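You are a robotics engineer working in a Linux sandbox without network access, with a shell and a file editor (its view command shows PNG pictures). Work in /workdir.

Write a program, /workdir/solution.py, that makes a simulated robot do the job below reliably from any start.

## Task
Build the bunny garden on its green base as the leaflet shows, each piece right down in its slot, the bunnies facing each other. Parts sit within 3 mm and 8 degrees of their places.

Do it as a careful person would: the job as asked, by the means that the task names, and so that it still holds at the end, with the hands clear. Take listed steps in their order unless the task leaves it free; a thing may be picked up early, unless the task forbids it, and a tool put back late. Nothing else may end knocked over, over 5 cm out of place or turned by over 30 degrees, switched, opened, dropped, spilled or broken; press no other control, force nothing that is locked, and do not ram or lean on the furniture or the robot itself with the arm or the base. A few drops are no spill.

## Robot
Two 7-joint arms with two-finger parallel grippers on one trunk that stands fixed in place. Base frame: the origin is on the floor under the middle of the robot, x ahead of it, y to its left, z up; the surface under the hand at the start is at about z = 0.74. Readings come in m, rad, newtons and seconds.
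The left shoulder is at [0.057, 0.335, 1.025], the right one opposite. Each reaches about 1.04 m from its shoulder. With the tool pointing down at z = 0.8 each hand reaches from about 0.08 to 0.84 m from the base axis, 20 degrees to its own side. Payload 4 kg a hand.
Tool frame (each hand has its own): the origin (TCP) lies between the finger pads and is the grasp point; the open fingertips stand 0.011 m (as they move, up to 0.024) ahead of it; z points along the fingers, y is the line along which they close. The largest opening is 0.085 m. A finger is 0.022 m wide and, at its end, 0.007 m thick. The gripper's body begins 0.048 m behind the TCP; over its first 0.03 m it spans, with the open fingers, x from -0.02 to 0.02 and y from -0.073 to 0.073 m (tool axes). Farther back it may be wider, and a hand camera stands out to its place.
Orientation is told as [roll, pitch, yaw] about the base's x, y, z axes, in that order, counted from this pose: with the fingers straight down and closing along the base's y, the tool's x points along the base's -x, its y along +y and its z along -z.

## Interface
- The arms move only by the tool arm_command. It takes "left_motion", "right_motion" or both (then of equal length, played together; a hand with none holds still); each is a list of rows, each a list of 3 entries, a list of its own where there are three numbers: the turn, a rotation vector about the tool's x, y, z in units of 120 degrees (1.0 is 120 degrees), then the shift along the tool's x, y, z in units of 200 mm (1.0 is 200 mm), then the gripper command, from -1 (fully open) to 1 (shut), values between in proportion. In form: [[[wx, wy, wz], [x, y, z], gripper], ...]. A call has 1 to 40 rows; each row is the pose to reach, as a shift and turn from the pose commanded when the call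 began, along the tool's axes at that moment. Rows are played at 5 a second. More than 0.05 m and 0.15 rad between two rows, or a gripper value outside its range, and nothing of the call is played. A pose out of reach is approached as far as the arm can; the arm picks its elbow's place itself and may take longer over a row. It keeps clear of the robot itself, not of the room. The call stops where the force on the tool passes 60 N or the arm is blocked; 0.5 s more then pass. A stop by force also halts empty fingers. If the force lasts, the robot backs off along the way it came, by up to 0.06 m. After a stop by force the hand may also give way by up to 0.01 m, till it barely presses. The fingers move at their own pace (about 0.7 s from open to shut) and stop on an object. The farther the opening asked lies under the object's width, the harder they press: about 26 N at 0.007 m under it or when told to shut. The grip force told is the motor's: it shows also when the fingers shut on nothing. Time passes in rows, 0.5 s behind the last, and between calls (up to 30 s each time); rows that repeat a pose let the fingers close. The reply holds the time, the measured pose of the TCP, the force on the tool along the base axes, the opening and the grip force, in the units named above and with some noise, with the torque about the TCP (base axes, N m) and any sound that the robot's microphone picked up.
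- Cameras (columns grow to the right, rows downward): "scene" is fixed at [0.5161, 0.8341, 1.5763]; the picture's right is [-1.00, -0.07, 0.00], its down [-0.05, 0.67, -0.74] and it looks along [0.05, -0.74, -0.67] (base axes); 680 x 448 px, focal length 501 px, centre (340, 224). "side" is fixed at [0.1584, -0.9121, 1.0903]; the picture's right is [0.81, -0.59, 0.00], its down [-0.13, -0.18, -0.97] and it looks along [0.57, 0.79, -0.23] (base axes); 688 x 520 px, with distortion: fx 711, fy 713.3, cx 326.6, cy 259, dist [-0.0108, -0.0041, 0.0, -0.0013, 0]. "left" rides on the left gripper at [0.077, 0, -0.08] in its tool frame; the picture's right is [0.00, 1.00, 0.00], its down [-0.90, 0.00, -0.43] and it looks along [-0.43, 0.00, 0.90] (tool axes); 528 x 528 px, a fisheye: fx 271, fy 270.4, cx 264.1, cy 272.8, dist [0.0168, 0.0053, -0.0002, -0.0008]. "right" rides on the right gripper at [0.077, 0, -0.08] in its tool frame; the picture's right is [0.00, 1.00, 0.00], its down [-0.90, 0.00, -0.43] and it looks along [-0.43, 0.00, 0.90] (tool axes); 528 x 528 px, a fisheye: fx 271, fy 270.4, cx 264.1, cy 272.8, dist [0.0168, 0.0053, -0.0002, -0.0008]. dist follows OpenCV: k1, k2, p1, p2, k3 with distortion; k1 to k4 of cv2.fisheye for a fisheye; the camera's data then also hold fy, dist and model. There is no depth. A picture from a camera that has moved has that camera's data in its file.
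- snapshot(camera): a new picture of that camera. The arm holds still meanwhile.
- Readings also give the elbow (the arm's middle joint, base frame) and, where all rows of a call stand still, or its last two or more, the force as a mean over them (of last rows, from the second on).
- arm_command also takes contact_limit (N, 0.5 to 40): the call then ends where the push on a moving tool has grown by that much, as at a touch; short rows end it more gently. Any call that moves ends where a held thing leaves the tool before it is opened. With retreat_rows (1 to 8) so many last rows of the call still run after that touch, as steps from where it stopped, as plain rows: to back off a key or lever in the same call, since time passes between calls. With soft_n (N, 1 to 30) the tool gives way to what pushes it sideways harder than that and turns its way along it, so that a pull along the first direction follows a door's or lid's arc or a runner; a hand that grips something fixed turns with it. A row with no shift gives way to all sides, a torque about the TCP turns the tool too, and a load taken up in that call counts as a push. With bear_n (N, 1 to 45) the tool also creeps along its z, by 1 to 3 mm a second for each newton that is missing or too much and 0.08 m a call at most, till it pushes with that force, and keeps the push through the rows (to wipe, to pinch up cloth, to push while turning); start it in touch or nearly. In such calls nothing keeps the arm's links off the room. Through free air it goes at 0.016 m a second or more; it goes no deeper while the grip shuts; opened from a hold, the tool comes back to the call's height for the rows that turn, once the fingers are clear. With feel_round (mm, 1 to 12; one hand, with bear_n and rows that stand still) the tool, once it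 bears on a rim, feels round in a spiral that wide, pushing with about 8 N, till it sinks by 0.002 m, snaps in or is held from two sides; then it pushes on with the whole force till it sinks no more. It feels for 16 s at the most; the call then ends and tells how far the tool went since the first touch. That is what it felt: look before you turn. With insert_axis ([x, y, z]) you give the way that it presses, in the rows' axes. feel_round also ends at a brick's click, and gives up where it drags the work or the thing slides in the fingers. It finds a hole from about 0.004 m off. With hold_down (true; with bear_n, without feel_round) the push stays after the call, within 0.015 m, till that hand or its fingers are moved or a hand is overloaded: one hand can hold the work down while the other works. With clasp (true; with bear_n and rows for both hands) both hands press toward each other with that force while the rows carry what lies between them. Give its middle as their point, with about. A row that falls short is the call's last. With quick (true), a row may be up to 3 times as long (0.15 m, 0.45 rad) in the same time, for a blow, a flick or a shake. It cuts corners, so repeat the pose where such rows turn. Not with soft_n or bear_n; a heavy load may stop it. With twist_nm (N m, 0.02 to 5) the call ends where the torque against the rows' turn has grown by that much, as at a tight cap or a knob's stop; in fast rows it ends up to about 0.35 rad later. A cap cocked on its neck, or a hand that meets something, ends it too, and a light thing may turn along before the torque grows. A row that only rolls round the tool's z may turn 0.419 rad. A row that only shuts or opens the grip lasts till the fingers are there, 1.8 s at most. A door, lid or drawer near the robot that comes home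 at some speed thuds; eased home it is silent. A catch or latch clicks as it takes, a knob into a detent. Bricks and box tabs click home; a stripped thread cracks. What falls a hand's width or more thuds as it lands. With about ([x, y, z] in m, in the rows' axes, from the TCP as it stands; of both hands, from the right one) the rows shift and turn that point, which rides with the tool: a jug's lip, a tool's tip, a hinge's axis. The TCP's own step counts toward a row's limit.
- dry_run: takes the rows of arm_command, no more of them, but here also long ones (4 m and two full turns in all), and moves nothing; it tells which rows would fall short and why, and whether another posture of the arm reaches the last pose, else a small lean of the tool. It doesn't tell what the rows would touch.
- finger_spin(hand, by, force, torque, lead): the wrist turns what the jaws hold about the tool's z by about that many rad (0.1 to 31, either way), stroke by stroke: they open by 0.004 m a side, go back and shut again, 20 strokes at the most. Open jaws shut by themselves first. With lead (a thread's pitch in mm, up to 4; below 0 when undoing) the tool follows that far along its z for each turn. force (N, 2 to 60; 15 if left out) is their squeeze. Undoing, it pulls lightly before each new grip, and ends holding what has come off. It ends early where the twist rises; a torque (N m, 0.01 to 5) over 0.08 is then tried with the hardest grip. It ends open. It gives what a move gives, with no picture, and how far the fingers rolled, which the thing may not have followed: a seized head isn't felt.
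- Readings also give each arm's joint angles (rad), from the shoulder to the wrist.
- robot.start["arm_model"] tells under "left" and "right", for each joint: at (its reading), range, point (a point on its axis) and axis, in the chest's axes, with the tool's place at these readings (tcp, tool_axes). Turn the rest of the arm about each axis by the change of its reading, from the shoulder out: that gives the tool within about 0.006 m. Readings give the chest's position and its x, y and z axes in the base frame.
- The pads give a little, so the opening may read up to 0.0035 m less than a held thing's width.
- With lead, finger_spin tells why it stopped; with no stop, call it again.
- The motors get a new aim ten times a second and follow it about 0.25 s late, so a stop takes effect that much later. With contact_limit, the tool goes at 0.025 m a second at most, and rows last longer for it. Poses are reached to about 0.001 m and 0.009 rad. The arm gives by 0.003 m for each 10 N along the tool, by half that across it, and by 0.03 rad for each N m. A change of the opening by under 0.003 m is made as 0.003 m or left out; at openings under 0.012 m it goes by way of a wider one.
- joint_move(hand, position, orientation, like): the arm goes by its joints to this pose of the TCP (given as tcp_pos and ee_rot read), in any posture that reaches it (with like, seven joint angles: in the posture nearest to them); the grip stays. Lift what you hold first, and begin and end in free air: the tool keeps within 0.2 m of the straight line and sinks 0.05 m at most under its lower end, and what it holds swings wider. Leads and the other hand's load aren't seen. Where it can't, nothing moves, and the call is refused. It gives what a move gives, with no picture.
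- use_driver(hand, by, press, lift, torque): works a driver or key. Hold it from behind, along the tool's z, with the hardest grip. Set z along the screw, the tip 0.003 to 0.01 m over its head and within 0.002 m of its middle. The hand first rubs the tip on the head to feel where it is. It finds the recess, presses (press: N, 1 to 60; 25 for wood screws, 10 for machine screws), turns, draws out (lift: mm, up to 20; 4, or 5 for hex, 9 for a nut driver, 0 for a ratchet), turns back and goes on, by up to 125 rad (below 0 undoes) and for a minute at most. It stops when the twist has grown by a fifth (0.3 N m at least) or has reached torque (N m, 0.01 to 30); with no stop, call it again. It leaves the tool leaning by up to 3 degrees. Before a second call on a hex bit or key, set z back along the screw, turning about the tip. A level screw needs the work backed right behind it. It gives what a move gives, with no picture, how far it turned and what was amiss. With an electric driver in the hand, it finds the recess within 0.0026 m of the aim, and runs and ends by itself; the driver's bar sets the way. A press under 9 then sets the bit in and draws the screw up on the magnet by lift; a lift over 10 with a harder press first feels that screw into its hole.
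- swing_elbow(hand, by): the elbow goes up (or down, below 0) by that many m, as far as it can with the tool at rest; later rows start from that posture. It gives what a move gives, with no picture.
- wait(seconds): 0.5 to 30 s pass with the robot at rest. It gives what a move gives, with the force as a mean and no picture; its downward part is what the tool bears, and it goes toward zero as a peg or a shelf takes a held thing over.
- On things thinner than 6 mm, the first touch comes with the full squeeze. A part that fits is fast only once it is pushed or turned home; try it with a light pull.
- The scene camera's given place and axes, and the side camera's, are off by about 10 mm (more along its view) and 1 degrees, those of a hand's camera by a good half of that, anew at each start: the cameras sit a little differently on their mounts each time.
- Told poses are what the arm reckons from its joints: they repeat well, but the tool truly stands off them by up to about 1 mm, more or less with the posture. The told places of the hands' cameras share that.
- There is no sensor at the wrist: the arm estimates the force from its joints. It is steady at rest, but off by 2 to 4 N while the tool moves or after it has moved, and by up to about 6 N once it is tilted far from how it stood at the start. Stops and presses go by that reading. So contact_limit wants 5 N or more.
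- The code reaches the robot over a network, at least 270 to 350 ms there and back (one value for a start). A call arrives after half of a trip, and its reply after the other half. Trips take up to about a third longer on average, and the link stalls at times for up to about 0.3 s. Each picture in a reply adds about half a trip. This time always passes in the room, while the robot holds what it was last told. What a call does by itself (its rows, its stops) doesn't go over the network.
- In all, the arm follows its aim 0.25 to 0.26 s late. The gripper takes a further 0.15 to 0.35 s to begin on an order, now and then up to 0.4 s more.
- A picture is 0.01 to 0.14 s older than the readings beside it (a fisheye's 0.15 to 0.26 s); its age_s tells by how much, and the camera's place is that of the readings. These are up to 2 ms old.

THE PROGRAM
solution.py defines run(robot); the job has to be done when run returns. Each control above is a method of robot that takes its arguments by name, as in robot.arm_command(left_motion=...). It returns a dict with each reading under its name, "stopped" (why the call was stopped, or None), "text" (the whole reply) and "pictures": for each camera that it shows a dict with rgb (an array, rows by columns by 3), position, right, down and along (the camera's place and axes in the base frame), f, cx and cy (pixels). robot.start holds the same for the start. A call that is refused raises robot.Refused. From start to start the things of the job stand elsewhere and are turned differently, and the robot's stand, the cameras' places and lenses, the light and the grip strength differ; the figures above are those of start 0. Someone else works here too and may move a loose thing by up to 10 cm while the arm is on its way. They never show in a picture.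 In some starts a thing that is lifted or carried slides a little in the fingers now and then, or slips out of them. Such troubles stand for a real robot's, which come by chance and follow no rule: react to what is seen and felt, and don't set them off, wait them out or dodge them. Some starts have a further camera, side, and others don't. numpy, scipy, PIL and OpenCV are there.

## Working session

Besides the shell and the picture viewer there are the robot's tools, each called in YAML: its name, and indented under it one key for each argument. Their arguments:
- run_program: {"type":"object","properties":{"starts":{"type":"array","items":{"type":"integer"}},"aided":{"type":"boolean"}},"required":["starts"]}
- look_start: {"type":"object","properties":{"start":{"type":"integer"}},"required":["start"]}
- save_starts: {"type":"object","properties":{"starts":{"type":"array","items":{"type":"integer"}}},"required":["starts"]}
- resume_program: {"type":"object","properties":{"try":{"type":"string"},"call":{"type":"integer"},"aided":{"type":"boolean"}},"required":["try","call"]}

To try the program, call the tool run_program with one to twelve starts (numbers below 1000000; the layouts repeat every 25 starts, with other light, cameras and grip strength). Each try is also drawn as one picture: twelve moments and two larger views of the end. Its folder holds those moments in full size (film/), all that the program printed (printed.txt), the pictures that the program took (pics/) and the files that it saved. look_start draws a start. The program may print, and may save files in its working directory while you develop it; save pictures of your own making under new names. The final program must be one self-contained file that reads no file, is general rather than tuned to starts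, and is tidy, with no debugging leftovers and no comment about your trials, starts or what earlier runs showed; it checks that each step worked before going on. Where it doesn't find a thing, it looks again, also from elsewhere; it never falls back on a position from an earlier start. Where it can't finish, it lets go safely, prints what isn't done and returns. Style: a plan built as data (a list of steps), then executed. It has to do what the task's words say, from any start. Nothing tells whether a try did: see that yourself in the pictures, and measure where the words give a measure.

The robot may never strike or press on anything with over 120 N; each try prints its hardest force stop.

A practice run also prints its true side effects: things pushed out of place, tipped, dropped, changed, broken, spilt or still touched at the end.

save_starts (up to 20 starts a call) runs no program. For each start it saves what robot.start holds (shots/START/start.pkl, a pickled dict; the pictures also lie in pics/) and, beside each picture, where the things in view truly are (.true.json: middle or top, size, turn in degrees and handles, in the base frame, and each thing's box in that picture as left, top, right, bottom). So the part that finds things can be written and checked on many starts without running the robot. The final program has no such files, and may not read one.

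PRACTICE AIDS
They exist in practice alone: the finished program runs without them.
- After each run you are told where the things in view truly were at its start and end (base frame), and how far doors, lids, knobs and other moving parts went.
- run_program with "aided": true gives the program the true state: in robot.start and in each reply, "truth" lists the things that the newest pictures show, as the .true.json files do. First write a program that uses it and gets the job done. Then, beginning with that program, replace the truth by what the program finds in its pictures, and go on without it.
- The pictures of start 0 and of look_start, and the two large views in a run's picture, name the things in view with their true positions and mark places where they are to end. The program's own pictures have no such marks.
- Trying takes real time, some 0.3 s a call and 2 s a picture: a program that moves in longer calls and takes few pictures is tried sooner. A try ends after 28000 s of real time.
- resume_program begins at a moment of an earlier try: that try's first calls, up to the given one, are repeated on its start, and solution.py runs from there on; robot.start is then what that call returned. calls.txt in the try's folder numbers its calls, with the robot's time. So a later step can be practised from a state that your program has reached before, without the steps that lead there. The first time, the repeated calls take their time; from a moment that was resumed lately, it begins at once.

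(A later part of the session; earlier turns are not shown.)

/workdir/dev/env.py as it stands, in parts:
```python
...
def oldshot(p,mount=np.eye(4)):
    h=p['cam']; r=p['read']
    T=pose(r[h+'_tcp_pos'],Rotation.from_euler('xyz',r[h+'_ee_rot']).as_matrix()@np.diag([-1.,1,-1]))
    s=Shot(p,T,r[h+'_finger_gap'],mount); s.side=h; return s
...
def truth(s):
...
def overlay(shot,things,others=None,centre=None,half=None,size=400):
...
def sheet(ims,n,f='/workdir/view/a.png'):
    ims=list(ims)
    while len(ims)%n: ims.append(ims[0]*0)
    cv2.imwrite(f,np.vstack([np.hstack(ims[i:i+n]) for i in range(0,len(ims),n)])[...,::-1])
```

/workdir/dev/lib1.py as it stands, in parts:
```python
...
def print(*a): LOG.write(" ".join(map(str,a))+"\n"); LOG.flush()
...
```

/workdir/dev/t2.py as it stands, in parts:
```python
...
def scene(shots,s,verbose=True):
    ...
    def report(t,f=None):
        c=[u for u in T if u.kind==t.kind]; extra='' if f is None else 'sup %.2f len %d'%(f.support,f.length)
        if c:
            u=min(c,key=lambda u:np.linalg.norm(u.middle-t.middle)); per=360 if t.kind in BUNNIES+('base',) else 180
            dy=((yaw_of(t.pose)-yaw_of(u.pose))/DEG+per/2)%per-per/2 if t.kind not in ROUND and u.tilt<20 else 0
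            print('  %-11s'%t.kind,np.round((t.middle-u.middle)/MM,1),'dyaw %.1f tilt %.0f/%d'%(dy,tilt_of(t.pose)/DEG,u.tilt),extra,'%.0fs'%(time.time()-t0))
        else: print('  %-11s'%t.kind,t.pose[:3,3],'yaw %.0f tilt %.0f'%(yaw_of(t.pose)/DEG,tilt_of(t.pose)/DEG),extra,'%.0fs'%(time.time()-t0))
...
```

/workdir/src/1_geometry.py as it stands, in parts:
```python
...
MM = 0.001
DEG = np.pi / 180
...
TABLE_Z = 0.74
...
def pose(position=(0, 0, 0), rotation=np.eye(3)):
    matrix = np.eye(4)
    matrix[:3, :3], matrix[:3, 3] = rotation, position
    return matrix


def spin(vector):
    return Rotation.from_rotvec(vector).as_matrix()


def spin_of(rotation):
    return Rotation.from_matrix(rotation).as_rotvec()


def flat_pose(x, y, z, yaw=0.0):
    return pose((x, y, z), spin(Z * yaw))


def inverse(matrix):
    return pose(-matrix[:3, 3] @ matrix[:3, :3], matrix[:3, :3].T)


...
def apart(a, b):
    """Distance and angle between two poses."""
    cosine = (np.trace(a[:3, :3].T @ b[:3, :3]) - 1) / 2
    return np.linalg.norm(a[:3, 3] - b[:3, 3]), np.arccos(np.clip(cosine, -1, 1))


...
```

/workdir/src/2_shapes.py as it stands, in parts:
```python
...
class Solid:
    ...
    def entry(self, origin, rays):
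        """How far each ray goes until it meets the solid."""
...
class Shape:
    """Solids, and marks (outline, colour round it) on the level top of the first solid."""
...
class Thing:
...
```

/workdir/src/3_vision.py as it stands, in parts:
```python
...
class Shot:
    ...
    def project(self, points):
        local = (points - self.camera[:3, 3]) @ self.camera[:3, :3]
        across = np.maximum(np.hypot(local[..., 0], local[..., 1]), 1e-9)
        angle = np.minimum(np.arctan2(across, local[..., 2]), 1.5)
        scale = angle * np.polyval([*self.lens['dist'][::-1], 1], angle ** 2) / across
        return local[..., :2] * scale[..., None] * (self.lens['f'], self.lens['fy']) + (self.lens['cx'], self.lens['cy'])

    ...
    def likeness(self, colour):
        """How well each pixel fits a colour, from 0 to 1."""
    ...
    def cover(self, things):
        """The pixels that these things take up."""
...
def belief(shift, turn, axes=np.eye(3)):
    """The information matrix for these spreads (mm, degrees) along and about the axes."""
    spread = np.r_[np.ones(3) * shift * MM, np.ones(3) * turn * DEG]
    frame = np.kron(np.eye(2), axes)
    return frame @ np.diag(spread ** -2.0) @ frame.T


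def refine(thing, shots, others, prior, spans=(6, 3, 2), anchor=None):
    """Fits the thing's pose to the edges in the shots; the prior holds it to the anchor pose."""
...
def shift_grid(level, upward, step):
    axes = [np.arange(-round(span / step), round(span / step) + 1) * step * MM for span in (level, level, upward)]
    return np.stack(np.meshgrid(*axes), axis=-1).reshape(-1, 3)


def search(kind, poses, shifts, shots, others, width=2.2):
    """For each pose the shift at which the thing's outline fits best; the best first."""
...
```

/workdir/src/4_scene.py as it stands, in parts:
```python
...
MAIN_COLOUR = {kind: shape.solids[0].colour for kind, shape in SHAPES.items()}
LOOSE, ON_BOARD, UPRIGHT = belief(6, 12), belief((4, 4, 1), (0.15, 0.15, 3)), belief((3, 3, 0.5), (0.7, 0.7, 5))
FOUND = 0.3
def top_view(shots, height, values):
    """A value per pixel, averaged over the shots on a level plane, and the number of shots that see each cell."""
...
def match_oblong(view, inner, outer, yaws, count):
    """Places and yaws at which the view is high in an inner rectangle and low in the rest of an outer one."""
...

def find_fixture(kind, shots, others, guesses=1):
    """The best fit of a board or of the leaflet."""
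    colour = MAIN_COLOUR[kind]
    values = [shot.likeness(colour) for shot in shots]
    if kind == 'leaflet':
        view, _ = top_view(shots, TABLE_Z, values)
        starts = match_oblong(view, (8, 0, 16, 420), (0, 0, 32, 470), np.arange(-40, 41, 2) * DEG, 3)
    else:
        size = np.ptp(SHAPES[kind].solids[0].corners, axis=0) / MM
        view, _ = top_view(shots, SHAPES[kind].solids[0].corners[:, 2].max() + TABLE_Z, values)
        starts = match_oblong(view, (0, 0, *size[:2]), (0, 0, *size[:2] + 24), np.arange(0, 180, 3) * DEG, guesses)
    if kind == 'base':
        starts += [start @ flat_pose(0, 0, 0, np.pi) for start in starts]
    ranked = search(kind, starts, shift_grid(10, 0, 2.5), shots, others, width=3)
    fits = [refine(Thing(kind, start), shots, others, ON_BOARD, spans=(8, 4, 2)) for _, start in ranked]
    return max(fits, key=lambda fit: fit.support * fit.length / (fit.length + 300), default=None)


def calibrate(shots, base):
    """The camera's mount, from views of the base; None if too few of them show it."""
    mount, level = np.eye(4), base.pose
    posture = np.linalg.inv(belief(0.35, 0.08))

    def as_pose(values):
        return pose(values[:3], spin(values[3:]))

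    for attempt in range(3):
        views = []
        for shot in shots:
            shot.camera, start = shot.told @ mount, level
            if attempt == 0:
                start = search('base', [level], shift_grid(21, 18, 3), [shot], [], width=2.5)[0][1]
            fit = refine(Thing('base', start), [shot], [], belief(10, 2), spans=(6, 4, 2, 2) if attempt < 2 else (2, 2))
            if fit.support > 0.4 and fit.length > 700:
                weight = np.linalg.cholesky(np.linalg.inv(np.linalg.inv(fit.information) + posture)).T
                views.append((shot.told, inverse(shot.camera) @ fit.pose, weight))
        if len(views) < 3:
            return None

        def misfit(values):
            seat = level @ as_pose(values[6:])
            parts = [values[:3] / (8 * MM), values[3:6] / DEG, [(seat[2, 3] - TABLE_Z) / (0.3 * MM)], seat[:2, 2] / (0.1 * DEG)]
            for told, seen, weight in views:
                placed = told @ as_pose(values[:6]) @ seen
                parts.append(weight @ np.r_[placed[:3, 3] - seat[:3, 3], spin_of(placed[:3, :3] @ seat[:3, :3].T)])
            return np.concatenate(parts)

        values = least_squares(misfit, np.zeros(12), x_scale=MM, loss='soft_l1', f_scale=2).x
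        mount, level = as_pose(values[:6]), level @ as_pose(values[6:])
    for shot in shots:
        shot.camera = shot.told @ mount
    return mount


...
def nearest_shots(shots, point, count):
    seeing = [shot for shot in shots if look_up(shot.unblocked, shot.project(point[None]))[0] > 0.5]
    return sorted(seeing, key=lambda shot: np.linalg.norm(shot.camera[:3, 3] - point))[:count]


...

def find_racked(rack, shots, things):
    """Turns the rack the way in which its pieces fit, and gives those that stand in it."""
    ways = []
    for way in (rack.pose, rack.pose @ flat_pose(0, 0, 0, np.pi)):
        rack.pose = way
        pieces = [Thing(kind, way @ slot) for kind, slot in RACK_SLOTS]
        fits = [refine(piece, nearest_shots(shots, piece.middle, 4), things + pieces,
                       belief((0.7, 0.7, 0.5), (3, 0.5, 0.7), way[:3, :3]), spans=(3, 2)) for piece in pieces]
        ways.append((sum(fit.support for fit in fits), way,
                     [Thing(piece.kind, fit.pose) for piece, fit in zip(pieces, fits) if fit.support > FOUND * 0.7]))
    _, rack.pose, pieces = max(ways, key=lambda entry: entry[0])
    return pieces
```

```bash
cd /workdir && cat dev/lib1.py dev/env.py dev/t2.py; cat solution.py | tail -40
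```

```text
import numpy as np, pickle, time
from scipy.spatial.transform import Rotation as Rot
DOWN=np.diag([-1.,1,-1])
UP=np.array([0,0,1.])
SH={'left':np.array([.06,.33,1.0248]),'right':np.array([.06,-.33,1.0248])}
L1,L2,L3=.4208,.3143,.3095
def unit(v): return v/np.maximum(np.linalg.norm(v,axis=-1,keepdims=True),1e-12)
def pose(p,R=np.eye(3)):
    T=np.eye(4);T[:3,:3]=R;T[:3,3]=p;return T
def rpy(r,p,y): return Rot.from_euler('xyz',[r,p,y]).as_matrix()@DOWN
def forearm(h,W):
    a=W-SH[h]; d=min(np.linalg.norm(a),.734); a=unit(a)
    l=(L1*L1-L2*L2+d*d)/(2*d); r=np.sqrt(max(L1*L1-l*l,0))
    u=unit(UP-a*a[2]); s=np.cross(u,a)*(1 if h=='left' else -1)
    E=SH[h]+a*l+r*(u*np.cos(.35)+s*np.sin(.35))
    return unit(W-E)
def coords(h,T):
    z=T[:3,2];W=T[:3,3]-L3*z;f=forearm(h,W);e=unit(f-z*(f@z))
    return W,z,np.arctan2(T[:3,0]@np.cross(z,e),T[:3,0]@e)
def fromc(h,W,z,q):
    f=forearm(h,W);e=unit(f-z*(f@z));x=e*np.cos(q)+np.cross(z,e)*np.sin(q)
    return pose(W+L3*z,np.stack([x,np.cross(z,x),z],1))
def reach(h,T): return np.linalg.norm(T[:3,3]-L3*T[:3,2]-SH[h])
def tool(p,az,lean,spin=0):
    "lean toward azimuth az (fingers point that way); spin 0: camera on the az side"
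    R=Rot.from_euler('z',az).as_matrix()@Rot.from_euler('y',-lean).as_matrix()@np.diag([1.,-1,-1])@Rot.from_euler('z',spin).as_matrix()
    return pose(p,R)
def lookat(target,dist,az,el,roll=0):
    "camera looks along azimuth az, el below horizon"
    a=np.array([np.cos(az)*np.cos(el),np.sin(az)*np.cos(el),-np.sin(el)])
    r=np.array([np.sin(az),-np.cos(az),0]);d=np.cross(a,r)
    C=np.stack([r,d,a],1)@Rot.from_euler('z',roll).as_matrix()
    M=np.stack([[0,1,0],[-.9023,0,-.4311],[-.4311,0,.9023]],1)
    R=C@M.T
    return pose(np.array(target)-a*dist-R@np.array([.078,0,-.079]),R)
LOG=open("log.txt","w")
def print(*a): LOG.write(" ".join(map(str,a))+"\n"); LOG.flush()
class H:
    def __init__(s,robot):
        s.r=robot; s.last=robot.start; s.g={'left':-1,'right':-1}; s.cmd={h:s.pose(h) for h in SH}; s.shots={}
    def pose(s,h): return pose(s.last[h+'_tcp_pos'],rpy(*s.last[h+'_ee_rot']))
    def play(s,h,Ts,**kw):
        for i in range(0,len(Ts),40):
            I=np.linalg.inv(s.cmd[h]); rows=[]
            for T in Ts[i:i+40]:
                D=I@T; rows.append([list(Rot.from_matrix(D[:3,:3]).as_rotvec()/np.radians(120)),list(D[:3,3]/.2),s.g[h]])
            t=time.time()
            s.last=s.r.arm_command(**{h+'_motion':rows},**kw); s.cmd[h]=T
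            M=s.pose(h); e=(M[:3,3]-T[:3,3])*1000; er=Rot.from_matrix(M[:3,:3]@T[:3,:3].T).as_rotvec()
            extra=[l for l in s.last['text'].split('\n') if not l.startswith(('t:','left_','right_','chest'))]
            print(h,len(rows),np.round(T[:3,3],3),'err',np.round(e,1),np.round(er,3),'reach %.3f q7 %.2f/%.2f'%(reach(h,T),coords(h,T)[2],s.last[h+'_joint angles'][6]),'F',s.last[h+'_contact_force'],'gap',s.last[h+'_finger_gap'],s.last['stopped'],'t',s.last['t'],'real %.1f'%(time.time()-t),extra)
            if s.last['stopped'] or np.linalg.norm(e)>8: s.cmd[h]=M; return False
        return True
    def sample(s,fn,step,ang):
        n=1
        while True:
            Ts=[fn(k/n) for k in range(n+1)]
            if all(np.linalg.norm(a[:3,3]-b[:3,3])<=step and Rot.from_matrix(a[:3,:3].T@b[:3,:3]).magnitude()<=ang for a,b in zip(Ts,Ts[1:])): return Ts[1:]
            n+=1
    def go(s,h,T,step=.045,ang=.14,**kw):
        A=s.cmd[h];a=coords(h,A);b=coords(h,T)
        def fn(k):
            P=fromc(h,a[0]*(1-k)+b[0]*k,unit(a[1]*(1-k)+b[1]*k),a[2]*(1-k)+b[2]*k)
            P[2,3]=max(P[2,3],A[2,3]*(1-k)+T[2,3]*k); return P
        return s.play(h,s.sample(fn,step,ang),**kw)
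    def line(s,h,T,step=.03,ang=.14,**kw):
        A=s.cmd[h];w=Rot.from_matrix(A[:3,:3].T@T[:3,:3]).as_rotvec()
        return s.play(h,s.sample(lambda k:pose(A[:3,3]*(1-k)+T[:3,3]*k,A[:3,:3]@Rot.from_rotvec(w*k).as_matrix()),step,ang),**kw)
    def shift(s,h,d,**kw):
        T=s.cmd[h].copy();T[:3,3]+=d;return s.line(h,T,**kw)
    def grip(s,h,gap):
        s.g[h]=float(np.clip(1-2*gap/.085,-1,1)); s.play(h,[s.cmd[h]])
    def snap(s,cam,name):
        r=s.r.snapshot(camera=cam); p=dict(r['pictures'][cam]); p['cam']=cam; p['read']={k:v for k,v in s.last.items() if k not in('pictures','text')}
        s.shots[name]=p
    def save(s): pickle.dump(s.shots,open('shots.pkl','wb'))
def bend(h,T):
    W,z,q=coords(h,T); return np.arccos(forearm(h,W)@z)
def okay(h,T,zmin=0): return reach(h,T)<.71 and .55<bend(h,T)<1.85 and abs(coords(h,T)[2])<2.3 and T[2,3]>zmin
def view(h,target,dist,az,el,roll,zmin=.8):
    for d in sorted(range(-180,180,10),key=abs):
        T=lookat(target,dist,np.radians(az),np.radians(el),np.radians(roll+d))
        if okay(h,T,zmin): return T
import glob,pickle,json,sys,time,os
os.environ.setdefault('OMP_NUM_THREADS','1'); os.environ.setdefault('OPENBLAS_NUM_THREADS','1')
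for f in sorted(glob.glob('/workdir/src/[0-9]*.py')): exec(compile(open(f).read(),f,'exec'))
np.set_printoptions(precision=3,suppress=True,linewidth=170)
def oldshot(p,mount=np.eye(4)):
    h=p['cam']; r=p['read']
    T=pose(r[h+'_tcp_pos'],Rotation.from_euler('xyz',r[h+'_ee_rot']).as_matrix()@np.diag([-1.,1,-1]))
    s=Shot(p,T,r[h+'_finger_gap'],mount); s.side=h; return s
NAMES={'garden base':'base','picket fence':'fence','hutch door wall':'door','hutch window wall':'window','hutch roof':'roof','green tree half':'green tree','pink tree half':'pink tree','wooden carrot':'carrot','black garden bunny':'black bunny','beige garden bunny':'beige bunny'}
def truth(s):
    th={}
    for f in sorted(glob.glob(f'/workdir/shots/{s%25}/pics/*.true.json')):
        for t in json.load(open(f))['things']: th[(t['name'],tuple(t['centre']))]=t
    out=[]
    for t in th.values():
        k=NAMES[t['name']]; R=spin(Z*t['yaw']*DEG)@spin((Y if k in('carrot','roof') else X)*t['tilt']*DEG)
        o=Thing(k,pose(np.array(t['centre'])-R@SHAPES[k].middle,R)); o.tilt=t['tilt']; out.append(o)
    return out
def overlay(shot,things,others=None,centre=None,half=None,size=400):
    rgb=np.asarray(shot.lens['rgb']); rgb=(255*(rgb/255.)**.8).astype(np.uint8)
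    c=np.array([264,264.]) if centre is None else shot.project(np.array(centre))
    hp=264 if half is None else half/np.linalg.norm(np.array(centre)-shot.camera[:3,3])*271
    k=size/2/hp; M=np.array([[k,0,size/2-k*c[0]],[0,k,size/2-k*c[1]]]); im=cv2.warpAffine(rgb,M,(size,size),flags=cv2.INTER_CUBIC)
    for t in things:
        for o in outlines_of(t,[shot],things if others is None else others):
            d,cl=o.offsets(2)
            for p,q,dd in zip(o.pixels,cl,d):
                u=M@np.r_[p,1]; cv2.circle(im,(int(u[0]*16),int(u[1]*16)),16,(0,255,255) if q>.4 and abs(dd)<1.2 else (255,0,0),-1,cv2.LINE_AA,4)
    return im
def sheet(ims,n,f='/workdir/view/a.png'):
    ims=list(ims)
    while len(ims)%n: ims.append(ims[0]*0)
    cv2.imwrite(f,np.vstack([np.hstack(ims[i:i+n]) for i in range(0,len(ims),n)])[...,::-1])
exec(open('/workdir/dev/env.py').read())
import re
def scene(shots,s,verbose=True):
    T=truth(s); t0=time.time(); things=[]
    def report(t,f=None):
        c=[u for u in T if u.kind==t.kind]; extra='' if f is None else 'sup %.2f len %d'%(f.support,f.length)
        if c:
            u=min(c,key=lambda u:np.linalg.norm(u.middle-t.middle)); per=360 if t.kind in BUNNIES+('base',) else 180
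            dy=((yaw_of(t.pose)-yaw_of(u.pose))/DEG+per/2)%per-per/2 if t.kind not in ROUND and u.tilt<20 else 0
            print('  %-11s'%t.kind,np.round((t.middle-u.middle)/MM,1),'dyaw %.1f tilt %.0f/%d'%(dy,tilt_of(t.pose)/DEG,u.tilt),extra,'%.0fs'%(time.time()-t0))
        else: print('  %-11s'%t.kind,t.pose[:3,3],'yaw %.0f tilt %.0f'%(yaw_of(t.pose)/DEG,tilt_of(t.pose)/DEG),extra,'%.0fs'%(time.time()-t0))
    for h in ('right','left'):
        own=[x for x in shots if x.side==h]; f=find_fixture('base',own,[]); m=calibrate(own,Thing('base',f.pose))
        print(' ',h,round(f.support,2),None if m is None else (np.round(m[:3,3]/MM,1),np.round(spin_of(m[:3,:3])*1000,1)),'%.0fs'%(time.time()-t0))
    for k in FIXTURES:
        f=find_fixture(k,shots,things,1 if k=='base' else 3); things.append(Thing(k,f.pose)); report(things[-1],f)
    r=find_racked(things[1],shots,things); things+=r
    print('  racked',len(r),np.round([np.linalg.norm(t.middle-min([u for u in T if u.kind==t.kind],key=lambda u:np.linalg.norm(u.middle-t.middle)).middle)/MM for t in r],1),'%.0fs'%(time.time()-t0))
    for k,n in (('roof',1),('carrot',4),('egg',1),('black bunny',1),('beige bunny',1)):
        r=find_pieces(k,n,shots,things); things+=r
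        if len(r)<n: print('  MISSING',k)
        for t in r: report(t,refine(t,nearest_shots(shots,t.middle,4),things,LOOSE,(2,)))
    return things
if __name__=='__main__':
  ims=[]
  for d in sys.argv[1:]:
    s=int(re.search(r'start(\d+)',d).group(1)); print(s)
    shots=[oldshot(p) for p in pickle.load(open(d+'/shots.pkl','rb')).values()]
    th=scene(shots,s); ims+=[overlay(shots[i],th,size=528) for i in (2,6,9)]
  sheet(ims,3)
    def go(s,h,T,step=.045,ang=.14,**kw):
        A=s.cmd[h];a=coords(h,A);b=coords(h,T)
        def fn(k):
            P=fromc(h,a[0]*(1-k)+b[0]*k,unit(a[1]*(1-k)+b[1]*k),a[2]*(1-k)+b[2]*k)
            P[2,3]=max(P[2,3],A[2,3]*(1-k)+T[2,3]*k); return P
        return s.play(h,s.sample(fn,step,ang),**kw)
    def line(s,h,T,step=.03,ang=.14,**kw):
        A=s.cmd[h];w=Rot.from_matrix(A[:3,:3].T@T[:3,:3]).as_rotvec()
        return s.play(h,s.sample(lambda k:pose(A[:3,3]*(1-k)+T[:3,3]*k,A[:3,:3]@Rot.from_rotvec(w*k).as_matrix()),step,ang),**kw)
    def shift(s,h,d,**kw):
        T=s.cmd[h].copy();T[:3,3]+=d;return s.line(h,T,**kw)
    def grip(s,h,gap):
        s.g[h]=float(np.clip(1-2*gap/.085,-1,1)); s.play(h,[s.cmd[h]])
    def snap(s,cam,name):
        r=s.r.snapshot(camera=cam); p=dict(r['pictures'][cam]); p['cam']=cam; p['read']={k:v for k,v in s.last.items() if k not in('pictures','text')}
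        s.shots[name]=p
    def save(s): pickle.dump(s.shots,open('shots.pkl','wb'))
def bend(h,T):
    W,z,q=coords(h,T); return np.arccos(forearm(h,W)@z)
def okay(h,T,zmin=0): return reach(h,T)<.71 and .55<bend(h,T)<1.85 and abs(coords(h,T)[2])<2.3 and T[2,3]>zmin
def view(h,target,dist,az,el,roll,zmin=.8):
    for d in sorted(range(-180,180,10),key=abs):
        T=lookat(target,dist,np.radians(az),np.radians(el),np.radians(roll+d))
        if okay(h,T,zmin): return T
r=np.radians
def run(robot):
    h=H(robot)
    try: job(h)
    finally: h.save()
VIEWS=[((.62,.44,.96),0,15,0),((.54,.27,.96),0,22,0),((.64,.17,.96),-15,15,60),((.62,.06,.92),-30,12,90),((.57,-.02,.92),-30,15,0),((.60,.02,.92),-30,12,-90),((.62,.27,.97),0,15,-70)]
def mirrored(hand,v):
    s=1 if hand=='left' else -1
    (x,y,z),a,l,sp=v
    return tool([x,s*y,z],s*r(a),r(l),s*r(sp))
def job(h):
    h.go('left',tool([.42,.47,1.03],0,0))
    for hand in ('right','left'):
        for k,v in enumerate(VIEWS):
            h.go(hand,mirrored(hand,v)); h.snap(hand,f'{hand}{k}')
        if hand=='right': h.go('right',tool([.42,-.47,1.03],0,0))
```

View /workdir/start0/pics/000_scene.png

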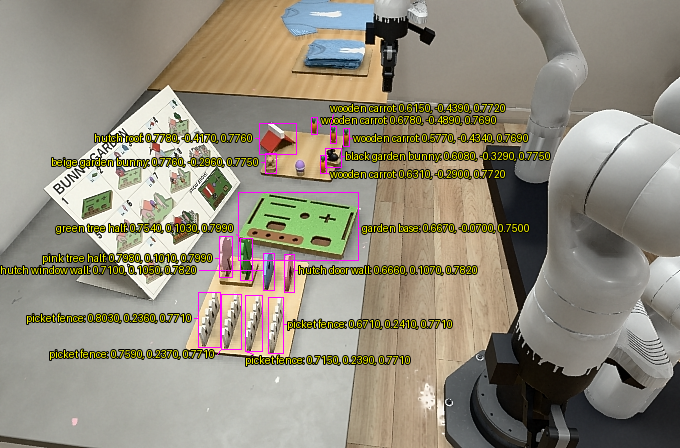

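```bash
cd /workdir && time python3 dev/t2.py runs/008_start2 runs/008_start5
```

```text
2
  right 0.46 (array([3. , 0.3, 6.9]), array([ 3.7, -6.8, -1.1])) 3s
  left 0.14 None 5s
  base        [ 1.  -1.7  0.1] dyaw 0.1 tilt 0/0 sup 0.49 len 24917 5s
  rack        [ 0.615 -0.293  0.74 ] yaw 87 tilt 0 sup 0.42 len 5416 6s
  tray        [ 0.615 -0.278  0.74 ] yaw 87 tilt 0 sup 0.56 len 5030 6s
  leaflet     [0.807 0.018 0.745] yaw 0 tilt 0 sup 0.53 len 4642 7s
  racked 0 [] 7s
  roof        [-1.  -1.7  0.3] dyaw -0.4 tilt 6/6 sup 0.79 len 1463 11s
  carrot      [-0.5 -0.7  0.3] dyaw 0.0 tilt 0/0 sup 0.66 len 396 12s
  carrot      [-0.8 -1.2 -0.2] dyaw 0.0 tilt 3/0 sup 0.54 len 303 12s
  carrot      [-1.3 -1.   0.1] dyaw 0.0 tilt 3/0 sup 0.69 len 288 12s
  carrot      [-0.5 -1.4  0.2] dyaw 0.0 tilt 3/0 sup 0.71 len 277 12s
  egg         [ 0.526 -0.351  0.749] yaw -0 tilt 0 sup 0.64 len 412 13s
  MISSING black bunny
  beige bunny [ 0.1 -1.  -0.2] dyaw -176.8 tilt 0/0 sup 0.51 len 840 25s
5
  right 0.37 (array([-0.1, -1.2, -1.5]), array([-11.3,   6.9,   3.2])) 2s
  left 0.11 (array([-5.2,  3.5, 10.2]), array([ 2.4, -6. , 14.6])) 5s
  base        [-0.5  0.2 -0.2] dyaw 0.4 tilt 0/0 sup 0.70 len 26030 5s
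  rack        [0.7   0.282 0.74 ] yaw 88 tilt 0 sup 0.65 len 5518 6s
  tray        [0.7   0.267 0.74 ] yaw 88 tilt 0 sup 0.76 len 1742 7s
  leaflet     [ 0.885 -0.027  0.744] yaw 4 tilt 0 sup 0.86 len 3458 7s
  racked 8 [1.4 0.9 1.5 1.3 2.  1.3 1.9 1.6] 8s
  roof        [-0.3  2.4 -0.2] dyaw 4.0 tilt 1/0 sup 0.47 len 1493 11s
  carrot      [ 0.5 -0.1  0.3] dyaw 0.0 tilt 0/0 sup 0.75 len 295 13s
  carrot      [ 1.9 -1.3 -3.2] dyaw 0.0 tilt 2/0 sup 0.70 len 395 13s
  carrot      [-0.   0.5  0.3] dyaw 0.0 tilt 0/0 sup 0.65 len 367 13s
  carrot      [0.2 0.9 0.2] dyaw 0.0 tilt 0/0 sup 0.57 len 349 13s
  egg         [ 0.65  -0.307  0.749] yaw 2 tilt 1 sup 0.63 len 384 13s
  black bunny [ 1.2  1.1 -0.3] dyaw 0.2 tilt 2/0 sup 0.32 len 884 16s
  MISSING beige bunny
real	0m48.024s
user	0m47.982s
sys	0m1.135s
```

View /workdir/view/a.png

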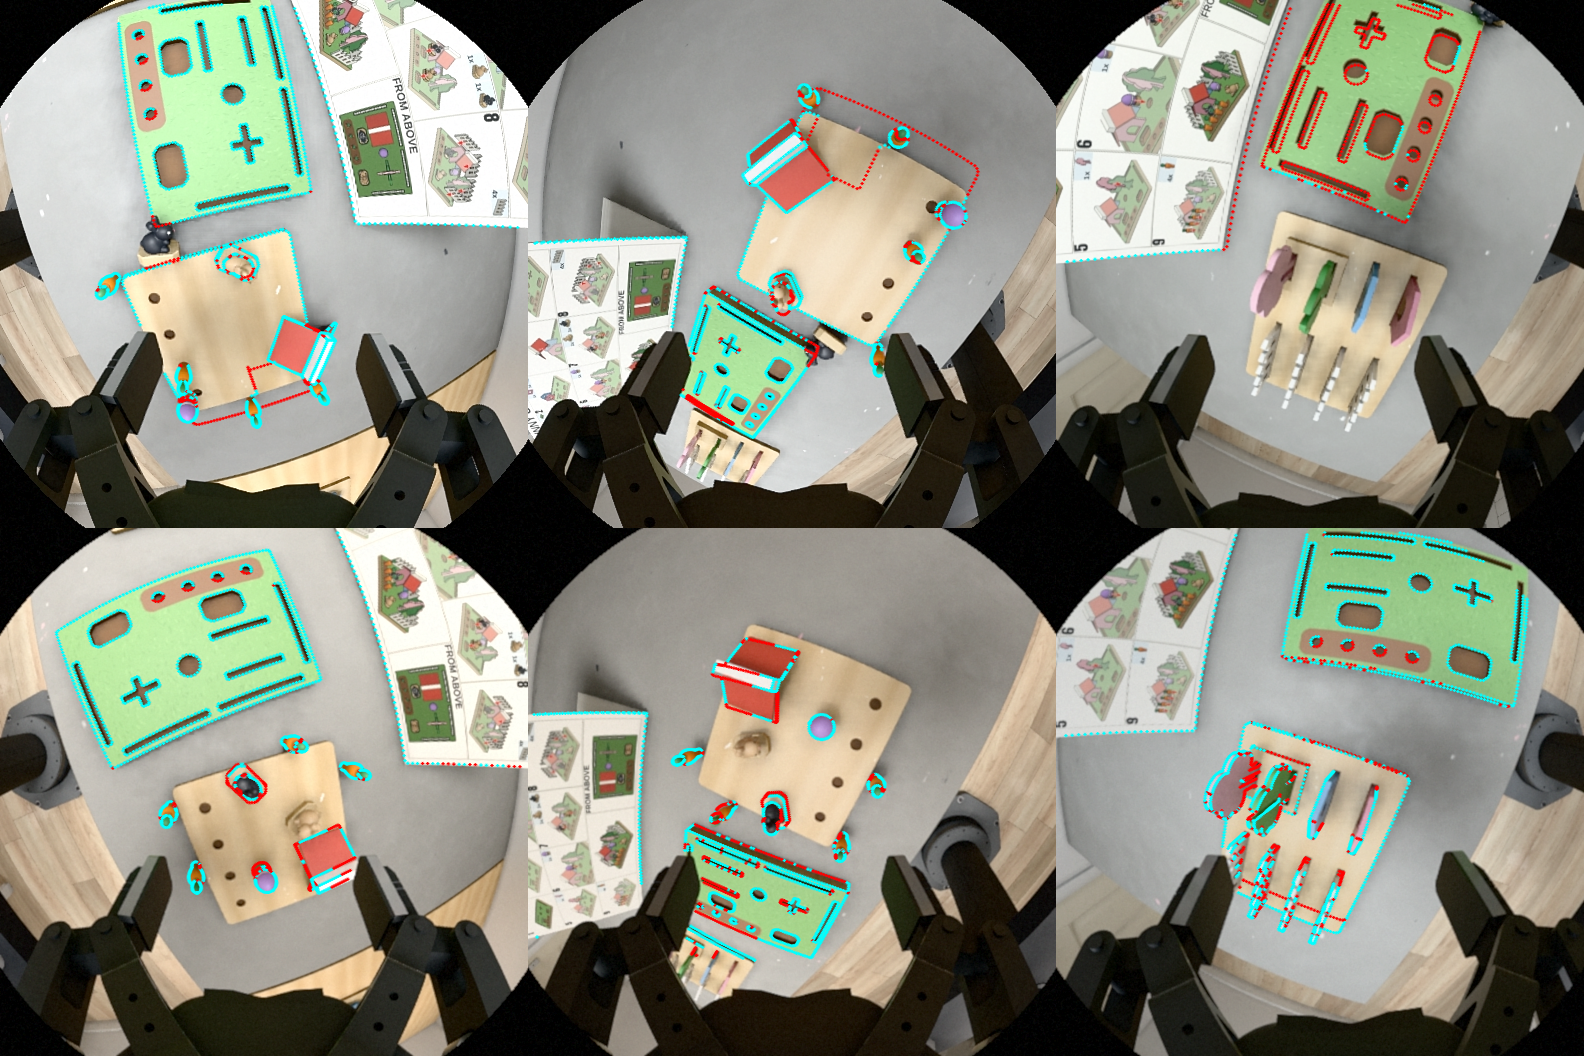

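```bash
cd /workdir && python3 - <<'E'
import re
s=open('src/4_scene.py').read()
a=s.index('def find_fixture'); b=s.index('    for attempt in range(3):')
new='''def rough_places(kind, shots, count):
    """Poses at which the colours in the shots suggest a board or the leaflet."""
    values = [shot.likeness(MAIN_COLOUR[kind]) for shot in shots]
    if kind == 'leaflet':
        view, _ = top_view(shots, TABLE_Z, values)
        return match_oblong(view, (8, 0, 16, 420), (0, 0, 32, 470), np.arange(-40, 41, 2) * DEG, count)
    corners = SHAPES[kind].solids[0].corners
    size = np.ptp(corners, axis=0)[:2] / MM
    view, _ = top_view(shots, TABLE_Z + corners[:, 2].max(), values)
    return match_oblong(view, (0, 0, *size), (0, 0, *size + 24), np.arange(0, 180, 3) * DEG, count)


def fit_fixture(kind, starts, shots, others):
    """Fits of a board or of the leaflet from these starts, the best first."""
    ranked = search(kind, starts, shift_grid(10, 0, 2.5), shots, others, width=3)
    fits = [refine(Thing(kind, start), shots, others, ON_BOARD, spans=(8, 4, 2)) for _, start in ranked]
    return sorted(fits, key=lambda fit: -fit.support * fit.length / (fit.length + 300))


def find_base(shots, others=()):
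    starts = [start @ way for start in rough_places('base', shots, 1) for way in (np.eye(4), HALF_TURN)]
    fits = fit_fixture('base', starts, shots, others)
    return Thing('base', fits[0].pose) if fits and fits[0].support > FOUND else None


def calibrate(shots):
    """The camera's mount, from views of the base; None if too few of them show it."""
    ways = [start @ way for start in rough_places('base', shots, 1) for way in (np.eye(4), HALF_TURN)]
    if not ways:
        return None
    guesses = [[search('base', [way], shift_grid(21, 18, 3), [shot], [], width=2.5)[0] for shot in shots] for way in ways]
    best = np.argmax([sum(score for score, _ in row) for row in guesses])
    mount, level, starts = np.eye(4), ways[best], [start for _, start in guesses[best]]
    posture = np.linalg.inv(belief(0.35, 0.08))

    def as_pose(values):
        return pose(values[:3], spin(values[3:]))

'''
s=s[:a]+new+s[b:]
s=s.replace('''        for shot in shots:
            shot.camera, start = shot.told @ mount, level
            if attempt == 0:
                start = search('base', [level], shift_grid(21, 18, 3), [shot], [], width=2.5)[0][1]
''','''        for shot, start in zip(shots, starts):
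            shot.camera = shot.told @ mount
''')
s=s.replace('''        mount, level = as_pose(values[:6]), level @ as_pose(values[6:])
''','''        mount, level = as_pose(values[:6]), level @ as_pose(values[6:])
        starts = [level] * len(shots)
''')
a=s.index('def find_racked')
s=s[:a]+'''def racked_pieces(rack, shots, things):
    """The pieces that stand in the rack, and how well they all fit."""
    pieces = [Thing(kind, rack.pose @ slot) for kind, slot in RACK_SLOTS]
    prior = belief((0.7, 0.7, 0.5), (3, 0.5, 0.7), rack.pose[:3, :3])
    fits = [refine(piece, nearest_shots(shots, piece.middle, 4), [*things, rack, *pieces], prior, spans=(3, 2)) for piece in pieces]
    standing = [Thing(piece.kind, fit.pose) for piece, fit in zip(pieces, fits) if fit.support > FOUND * 0.7]
    return standing, sum(fit.support for fit in fits)


def find_fixtures(shots, base):
    """The base, the leaflet, the rack with its pieces, and the tray, as far as the shots show them."""
    things = [base]
    things += [Thing('leaflet', fit.pose) for fit in fit_fixture('leaflet', rough_places('leaflet', shots, 3), shots, things)[:1]]
    starts = [start @ way for start in rough_places('rack', shots, 3) for way in (np.eye(4), HALF_TURN)]
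    racks = [Thing('rack', fit.pose) for fit in fit_fixture('rack', starts, shots, things) if fit.support > FOUND / 2]
    filled = [(rack, *racked_pieces(rack, shots, things)) for rack in racks]
    if filled:
        rack, pieces, _ = max(filled, key=lambda entry: entry[2])
        things += [rack, *pieces] if pieces else []
    starts = [start for start in rough_places('tray', shots, 3)
              if all(apart(start, thing.pose)[0] > 0.12 for thing in things if thing.kind in FIXTURES)]
    return things + [Thing('tray', fit.pose) for fit in fit_fixture('tray', starts, shots, things)[:1] if fit.support > FOUND / 2]
'''
open('src/4_scene.py','w').write(s)
s=open('src/1_geometry.py').read()
s=s.replace('''def inverse(matrix):''','''HALF_TURN = flat_pose(0, 0, 0, np.pi)


def inverse(matrix):''')
open('src/1_geometry.py','w').write(s)
s=open('dev/t2.py').read()
a=s.index("    for h in ('right','left'):"); b=s.index("    print('  racked'")
s=s[:a]+'''    for h in ('right','left'):
        own=[x for x in shots if x.side==h]; m=calibrate(own)
        print(' ',h,None if m is None else (np.round(m[:3,3]/MM,1),np.round(spin_of(m[:3,:3])*1000,1)),'%.0fs'%(time.time()-t0))
    things=find_fixtures(shots,find_base(shots))
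    for t in things:
        if t.kind in FIXTURES: report(t,refine(t,shots,things,ON_BOARD,(2,)))
    r=[t for t in things if t.kind in FLAT]
'''+s[b:]
s=s.replace("th=scene(shots,s);","th=scene(shots,s); pickle.dump(([x.camera for x in shots],[(t.kind,t.pose) for t in th]),open(d+'/scene.pkl','wb'));")
open('dev/t2.py','w').write(s)
E
time python3 dev/t2.py runs/008_start2 runs/008_start5 runs/008_start3
```

```text
2
  right (array([3. , 0.3, 6.9]), array([ 3.6, -6.8, -1.1])) 3s
  left (array([ 3.2, -1.4, 10.3]), array([-5.1, -2.6, -0.7])) 6s
  base        [ 0.9 -1.3 -0.2] dyaw 0.1 tilt 0/0 sup 0.76 len 25068 10s
  leaflet     [0.808 0.018 0.745] yaw 0 tilt 0 sup 0.87 len 4645 10s
  rack        [0.641 0.283 0.74 ] yaw -90 tilt 0 sup 0.78 len 5323 10s
  tray        [ 0.615 -0.278  0.74 ] yaw 87 tilt 0 sup 0.66 len 5196 10s
  racked 8 [0.6 0.6 1.3 1.3 0.4 0.9 0.5 0.7] 10s
  roof        [-1.  -1.7  0.3] dyaw -0.5 tilt 6/6 sup 0.79 len 1491 13s
  carrot      [-0.5 -0.6  0.3] dyaw 0.0 tilt 0/0 sup 0.76 len 400 15s
  carrot      [-0.8 -1.2 -0.2] dyaw 0.0 tilt 3/0 sup 0.69 len 305 15s
  carrot      [-1.2 -1.1  0.2] dyaw 0.0 tilt 0/0 sup 0.71 len 326 15s
  carrot      [-0.6 -1.4  0.3] dyaw 0.0 tilt 0/0 sup 0.73 len 303 15s
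  egg         [ 0.526 -0.351  0.749] yaw 0 tilt 0 sup 0.63 len 413 15s
  black bunny [-0.1 -0.3 -0.6] dyaw 0.0 tilt 66/64 sup 0.33 len 945 19s
  beige bunny [ 1.  -2.6 -5.5] dyaw 5.7 tilt 6/0 sup 0.53 len 712 23s
5
  right (array([-0.1, -1.2, -1.5]), array([-11.1,   7. ,   3.2])) 3s
  left (array([-5.2,  3.5, 10.2]), array([ 2.3, -6. , 14.5])) 6s
  base        [-0.5  0.2 -0.2] dyaw 0.4 tilt 0/0 sup 0.71 len 26024 10s
  leaflet     [ 0.885 -0.027  0.744] yaw 4 tilt 0 sup 0.86 len 3452 10s
  rack        [0.7   0.282 0.74 ] yaw -92 tilt 0 sup 0.74 len 5021 10s
  tray        [ 0.68  -0.278  0.74 ] yaw 89 tilt 0 sup 0.64 len 5106 10s
  racked 8 [1.4 0.9 1.5 1.3 2.  1.3 1.9 1.6] 10s
  roof        [-1.2  0.4 -0. ] dyaw -0.6 tilt 0/0 sup 0.74 len 1497 14s
  carrot      [ 0.5 -0.1  0.3] dyaw 0.0 tilt 0/0 sup 0.75 len 295 15s
  carrot      [ 1.9 -1.3 -3.2] dyaw 0.0 tilt 2/0 sup 0.69 len 395 15s
  carrot      [-0.   0.4  0.3] dyaw 0.0 tilt 0/0 sup 0.65 len 366 15s
  carrot      [0.3 0.9 0.2] dyaw 0.0 tilt 0/0 sup 0.57 len 348 15s
  egg         [ 0.65  -0.307  0.749] yaw 3 tilt 0 sup 0.75 len 389 16s
  black bunny [ 1.   1.1 -0.2] dyaw 5.2 tilt 0/0 sup 0.48 len 874 19s
  beige bunny [-2.9 -5.3 -6.8] dyaw -3.7 tilt 4/0 sup 0.37 len 552 21s
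3
  right (array([-1. ,  7.2, -3. ]), array([ 7.7, 13. ,  4.8])) 3s
  left (array([ 5.2, -1.5,  0.3]), array([ 4.3,  3.5, -2.7])) 6s
  base        [ 0.7 -0.   0. ] dyaw 0.3 tilt 0/0 sup 0.67 len 24270 10s
  leaflet     [ 0.833 -0.083  0.745] yaw 7 tilt 0 sup 0.84 len 4132 10s
  rack        [0.645 0.278 0.74 ] yaw -87 tilt 0 sup 0.73 len 5019 10s
  tray        [ 0.677 -0.27   0.74 ] yaw 96 tilt 0 sup 0.65 len 5156 10s
  racked 8 [0.5 0.5 0.3 0.1 1.2 1.  0.9 0.9] 10s
  roof        [ 0.5 -0.2  0.2] dyaw 0.3 tilt 6/6 sup 0.73 len 1173 14s
  carrot      [ 0.  -0.7 -0.1] dyaw 0.0 tilt 94/90 sup 0.71 len 335 15s
  carrot      [0.3 0.  0.2] dyaw 0.0 tilt 0/0 sup 0.68 len 380 15s
  carrot      [ 0.1 -0.3  0.3] dyaw 0.0 tilt 0/0 sup 0.69 len 369 15s
  carrot      [0.9 0.7 0.4] dyaw 0.0 tilt 0/0 sup 0.59 len 332 15s
  egg         [ 0.607 -0.394  0.752] yaw -32 tilt 89 sup 0.44 len 432 16s
  black bunny [ 0.8 -0.4 -0.3] dyaw 1.8 tilt 0/0 sup 0.55 len 765 18s
  beige bunny [ 1.4 -2.2 -6.2] dyaw -1.2 tilt 3/0 sup 0.50 len 565 20s
real	1m4.433s
user	1m5.957s
sys	0m1.490s
```

```bash
cd /workdir && cat > dev/t3.py <<'E'
exec(open('/workdir/dev/env.py').read())
def load(d):
    shots=[oldshot(p) for p in pickle.load(open(d+'/shots.pkl','rb')).values()]
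    cams,th=pickle.load(open(d+'/scene.pkl','rb'))
    for s,c in zip(shots,cams): s.camera=c
    return shots,[Thing(k,p) for k,p in th]
if __name__=='__main__':
  ims=[]
  for s in (2,3,5):
    shots,th=load(f'runs/008_start{s}')
    for k in BUNNIES:
        t=[t for t in th if t.kind==k][0]
        for sh in nearest_shots(shots,t.middle,3): ims.append(overlay(sh,[],th,t.middle,.042,260))
  sheet(ims,6)
E
python3 dev/t3.py
```

```text
(no output)
```

View /workdir/view/a.png

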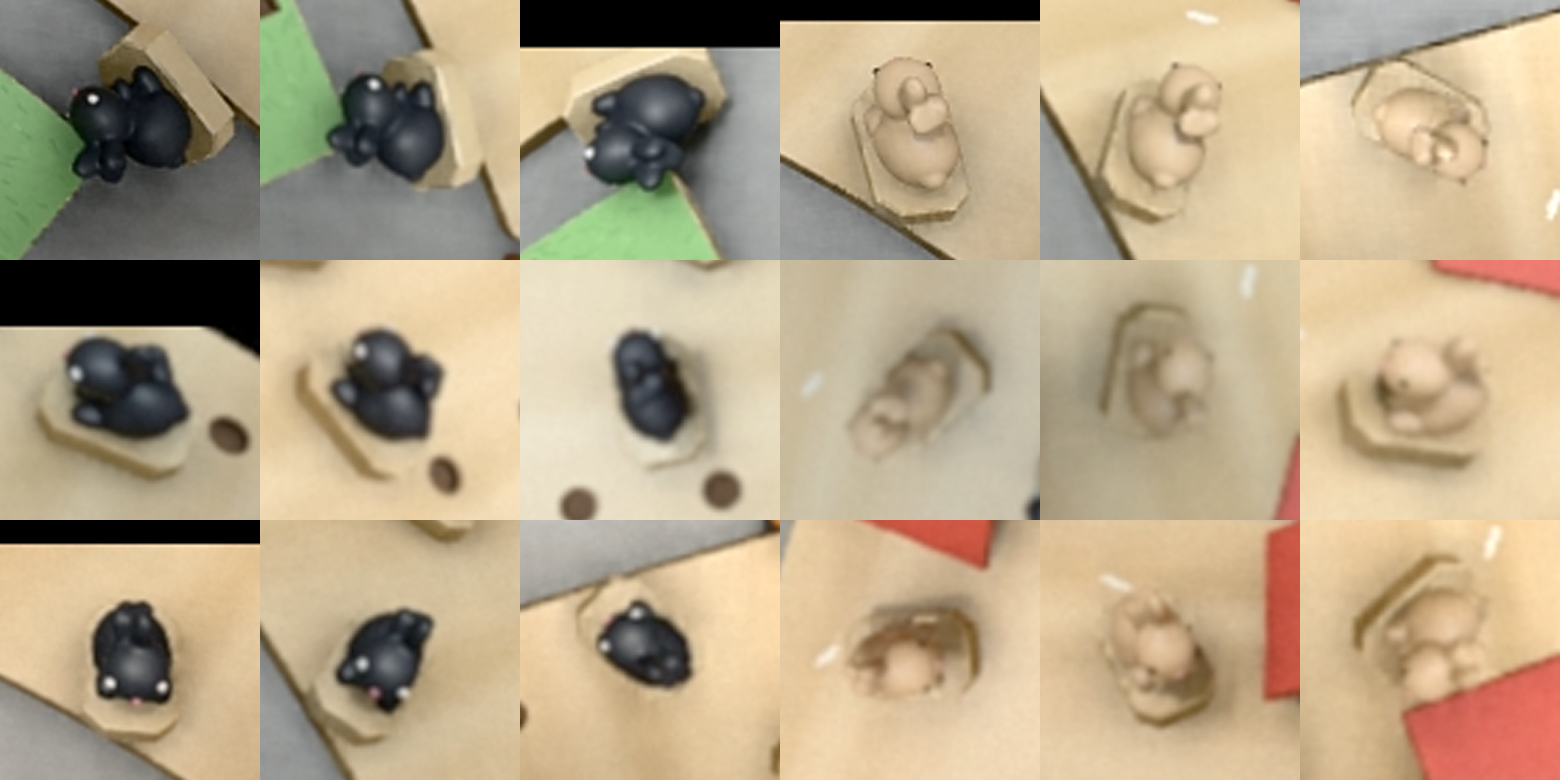

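```bash
cd /workdir && cat > dev/t4.py <<'E'
exec(open('/workdir/dev/env.py').read())
exec(open('/workdir/dev/t3.py').read().split("if __name__")[0].split('\n',1)[1])
ims=[]
for s in (2,3,5):
    shots,th=load(f'runs/008_start{s}')
    t=[t for t in truth(s) if t.kind=='beige bunny'][0]
    for sh in nearest_shots(shots,t.middle,4):
        hsv=cv2.cvtColor(sh.image,cv2.COLOR_RGB2HSV)
        body=Thing('x',t.pose,Shape(t.shape.solids[:2])); m=cv2.erode(sh.cover([body]),np.ones((11,11),np.uint8))>0
        tr=(cv2.erode(sh.cover([u for u in th if u.kind=='tray']),np.ones((15,15),np.uint8))>0)&(sh.cover([u for u in th if u.kind not in FIXTURES])==0)&(sh.unblocked>0)
        print(s,'body H',np.percentile(hsv[m][:,0],[10,50,90]).round(0),'S',np.percentile(hsv[m][:,1],[10,50,90]).round(2),'V %.2f'%np.median(hsv[m][:,2]),'| tray H',np.percentile(hsv[tr][:,0],[5,50,90]).round(0),'S',np.percentile(hsv[tr][:,1],[10,50,90]).round(2),'V %.2f'%np.median(hsv[tr][:,2]))
        c=sh.project(t.middle).astype(int); H=cv2.copyMakeBorder(np.clip((hsv[...,0]-22)*10,0,255).astype(np.uint8),60,60,60,60,0)[c[1]:c[1]+120,c[0]:c[0]+120]
        ims.append(cv2.cvtColor(cv2.resize(H,(240,240)),cv2.COLOR_GRAY2RGB))
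sheet(ims,6)
E
python3 dev/t4.py
```

```text
2 body H [31. 32. 33.] S [0.32 0.36 0.42] V 0.96 | tray H [34. 35. 36.] S [0.3  0.33 0.36] V 1.03
2 body H [30. 31. 33.] S [0.31 0.35 0.41] V 1.25 | tray H [34. 35. 36.] S [0.3  0.33 0.37] V 1.39
2 body H [31. 32. 34.] S [0.32 0.35 0.4 ] V 1.31 | tray H [34. 35. 36.] S [0.29 0.32 0.36] V 1.30
2 body H [31. 33. 34.] S [0.31 0.37 0.47] V 1.15 | tray H [34. 36. 36.] S [0.32 0.36 0.39] V 1.32
3 body H [30. 31. 31.] S [0.32 0.36 0.41] V 1.25 | tray H [32. 34. 35.] S [0.22 0.27 0.32] V 1.54
3 body H [31. 32. 33.] S [0.32 0.37 0.44] V 1.14 | tray H [34. 36. 37.] S [0.29 0.32 0.36] V 1.42
3 body H [30. 31. 33.] S [0.3  0.36 0.45] V 1.18 | tray H [34. 35. 36.] S [0.29 0.32 0.36] V 1.41
3 body H [30. 31. 32.] S [0.31 0.37 0.43] V 1.23 | tray H [33. 35. 36.] S [0.24 0.29 0.34] V 1.55
5 body H [29. 30. 31.] S [0.3  0.37 0.53] V 1.20 | tray H [32. 34. 35.] S [0.23 0.27 0.33] V 1.47
5 body H [30. 31. 33.] S [0.3  0.35 0.41] V 1.36 | tray H [33. 35. 36.] S [0.23 0.29 0.34] V 1.53
5 body H [31. 32. 33.] S [0.3  0.36 0.44] V 1.30 | tray H [34. 36. 37.] S [0.29 0.32 0.36] V 1.33
5 body H [30. 31. 32.] S [0.31 0.37 0.48] V 1.17 | tray H [34. 35. 36.] S [0.31 0.34 0.38] V 1.32
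```

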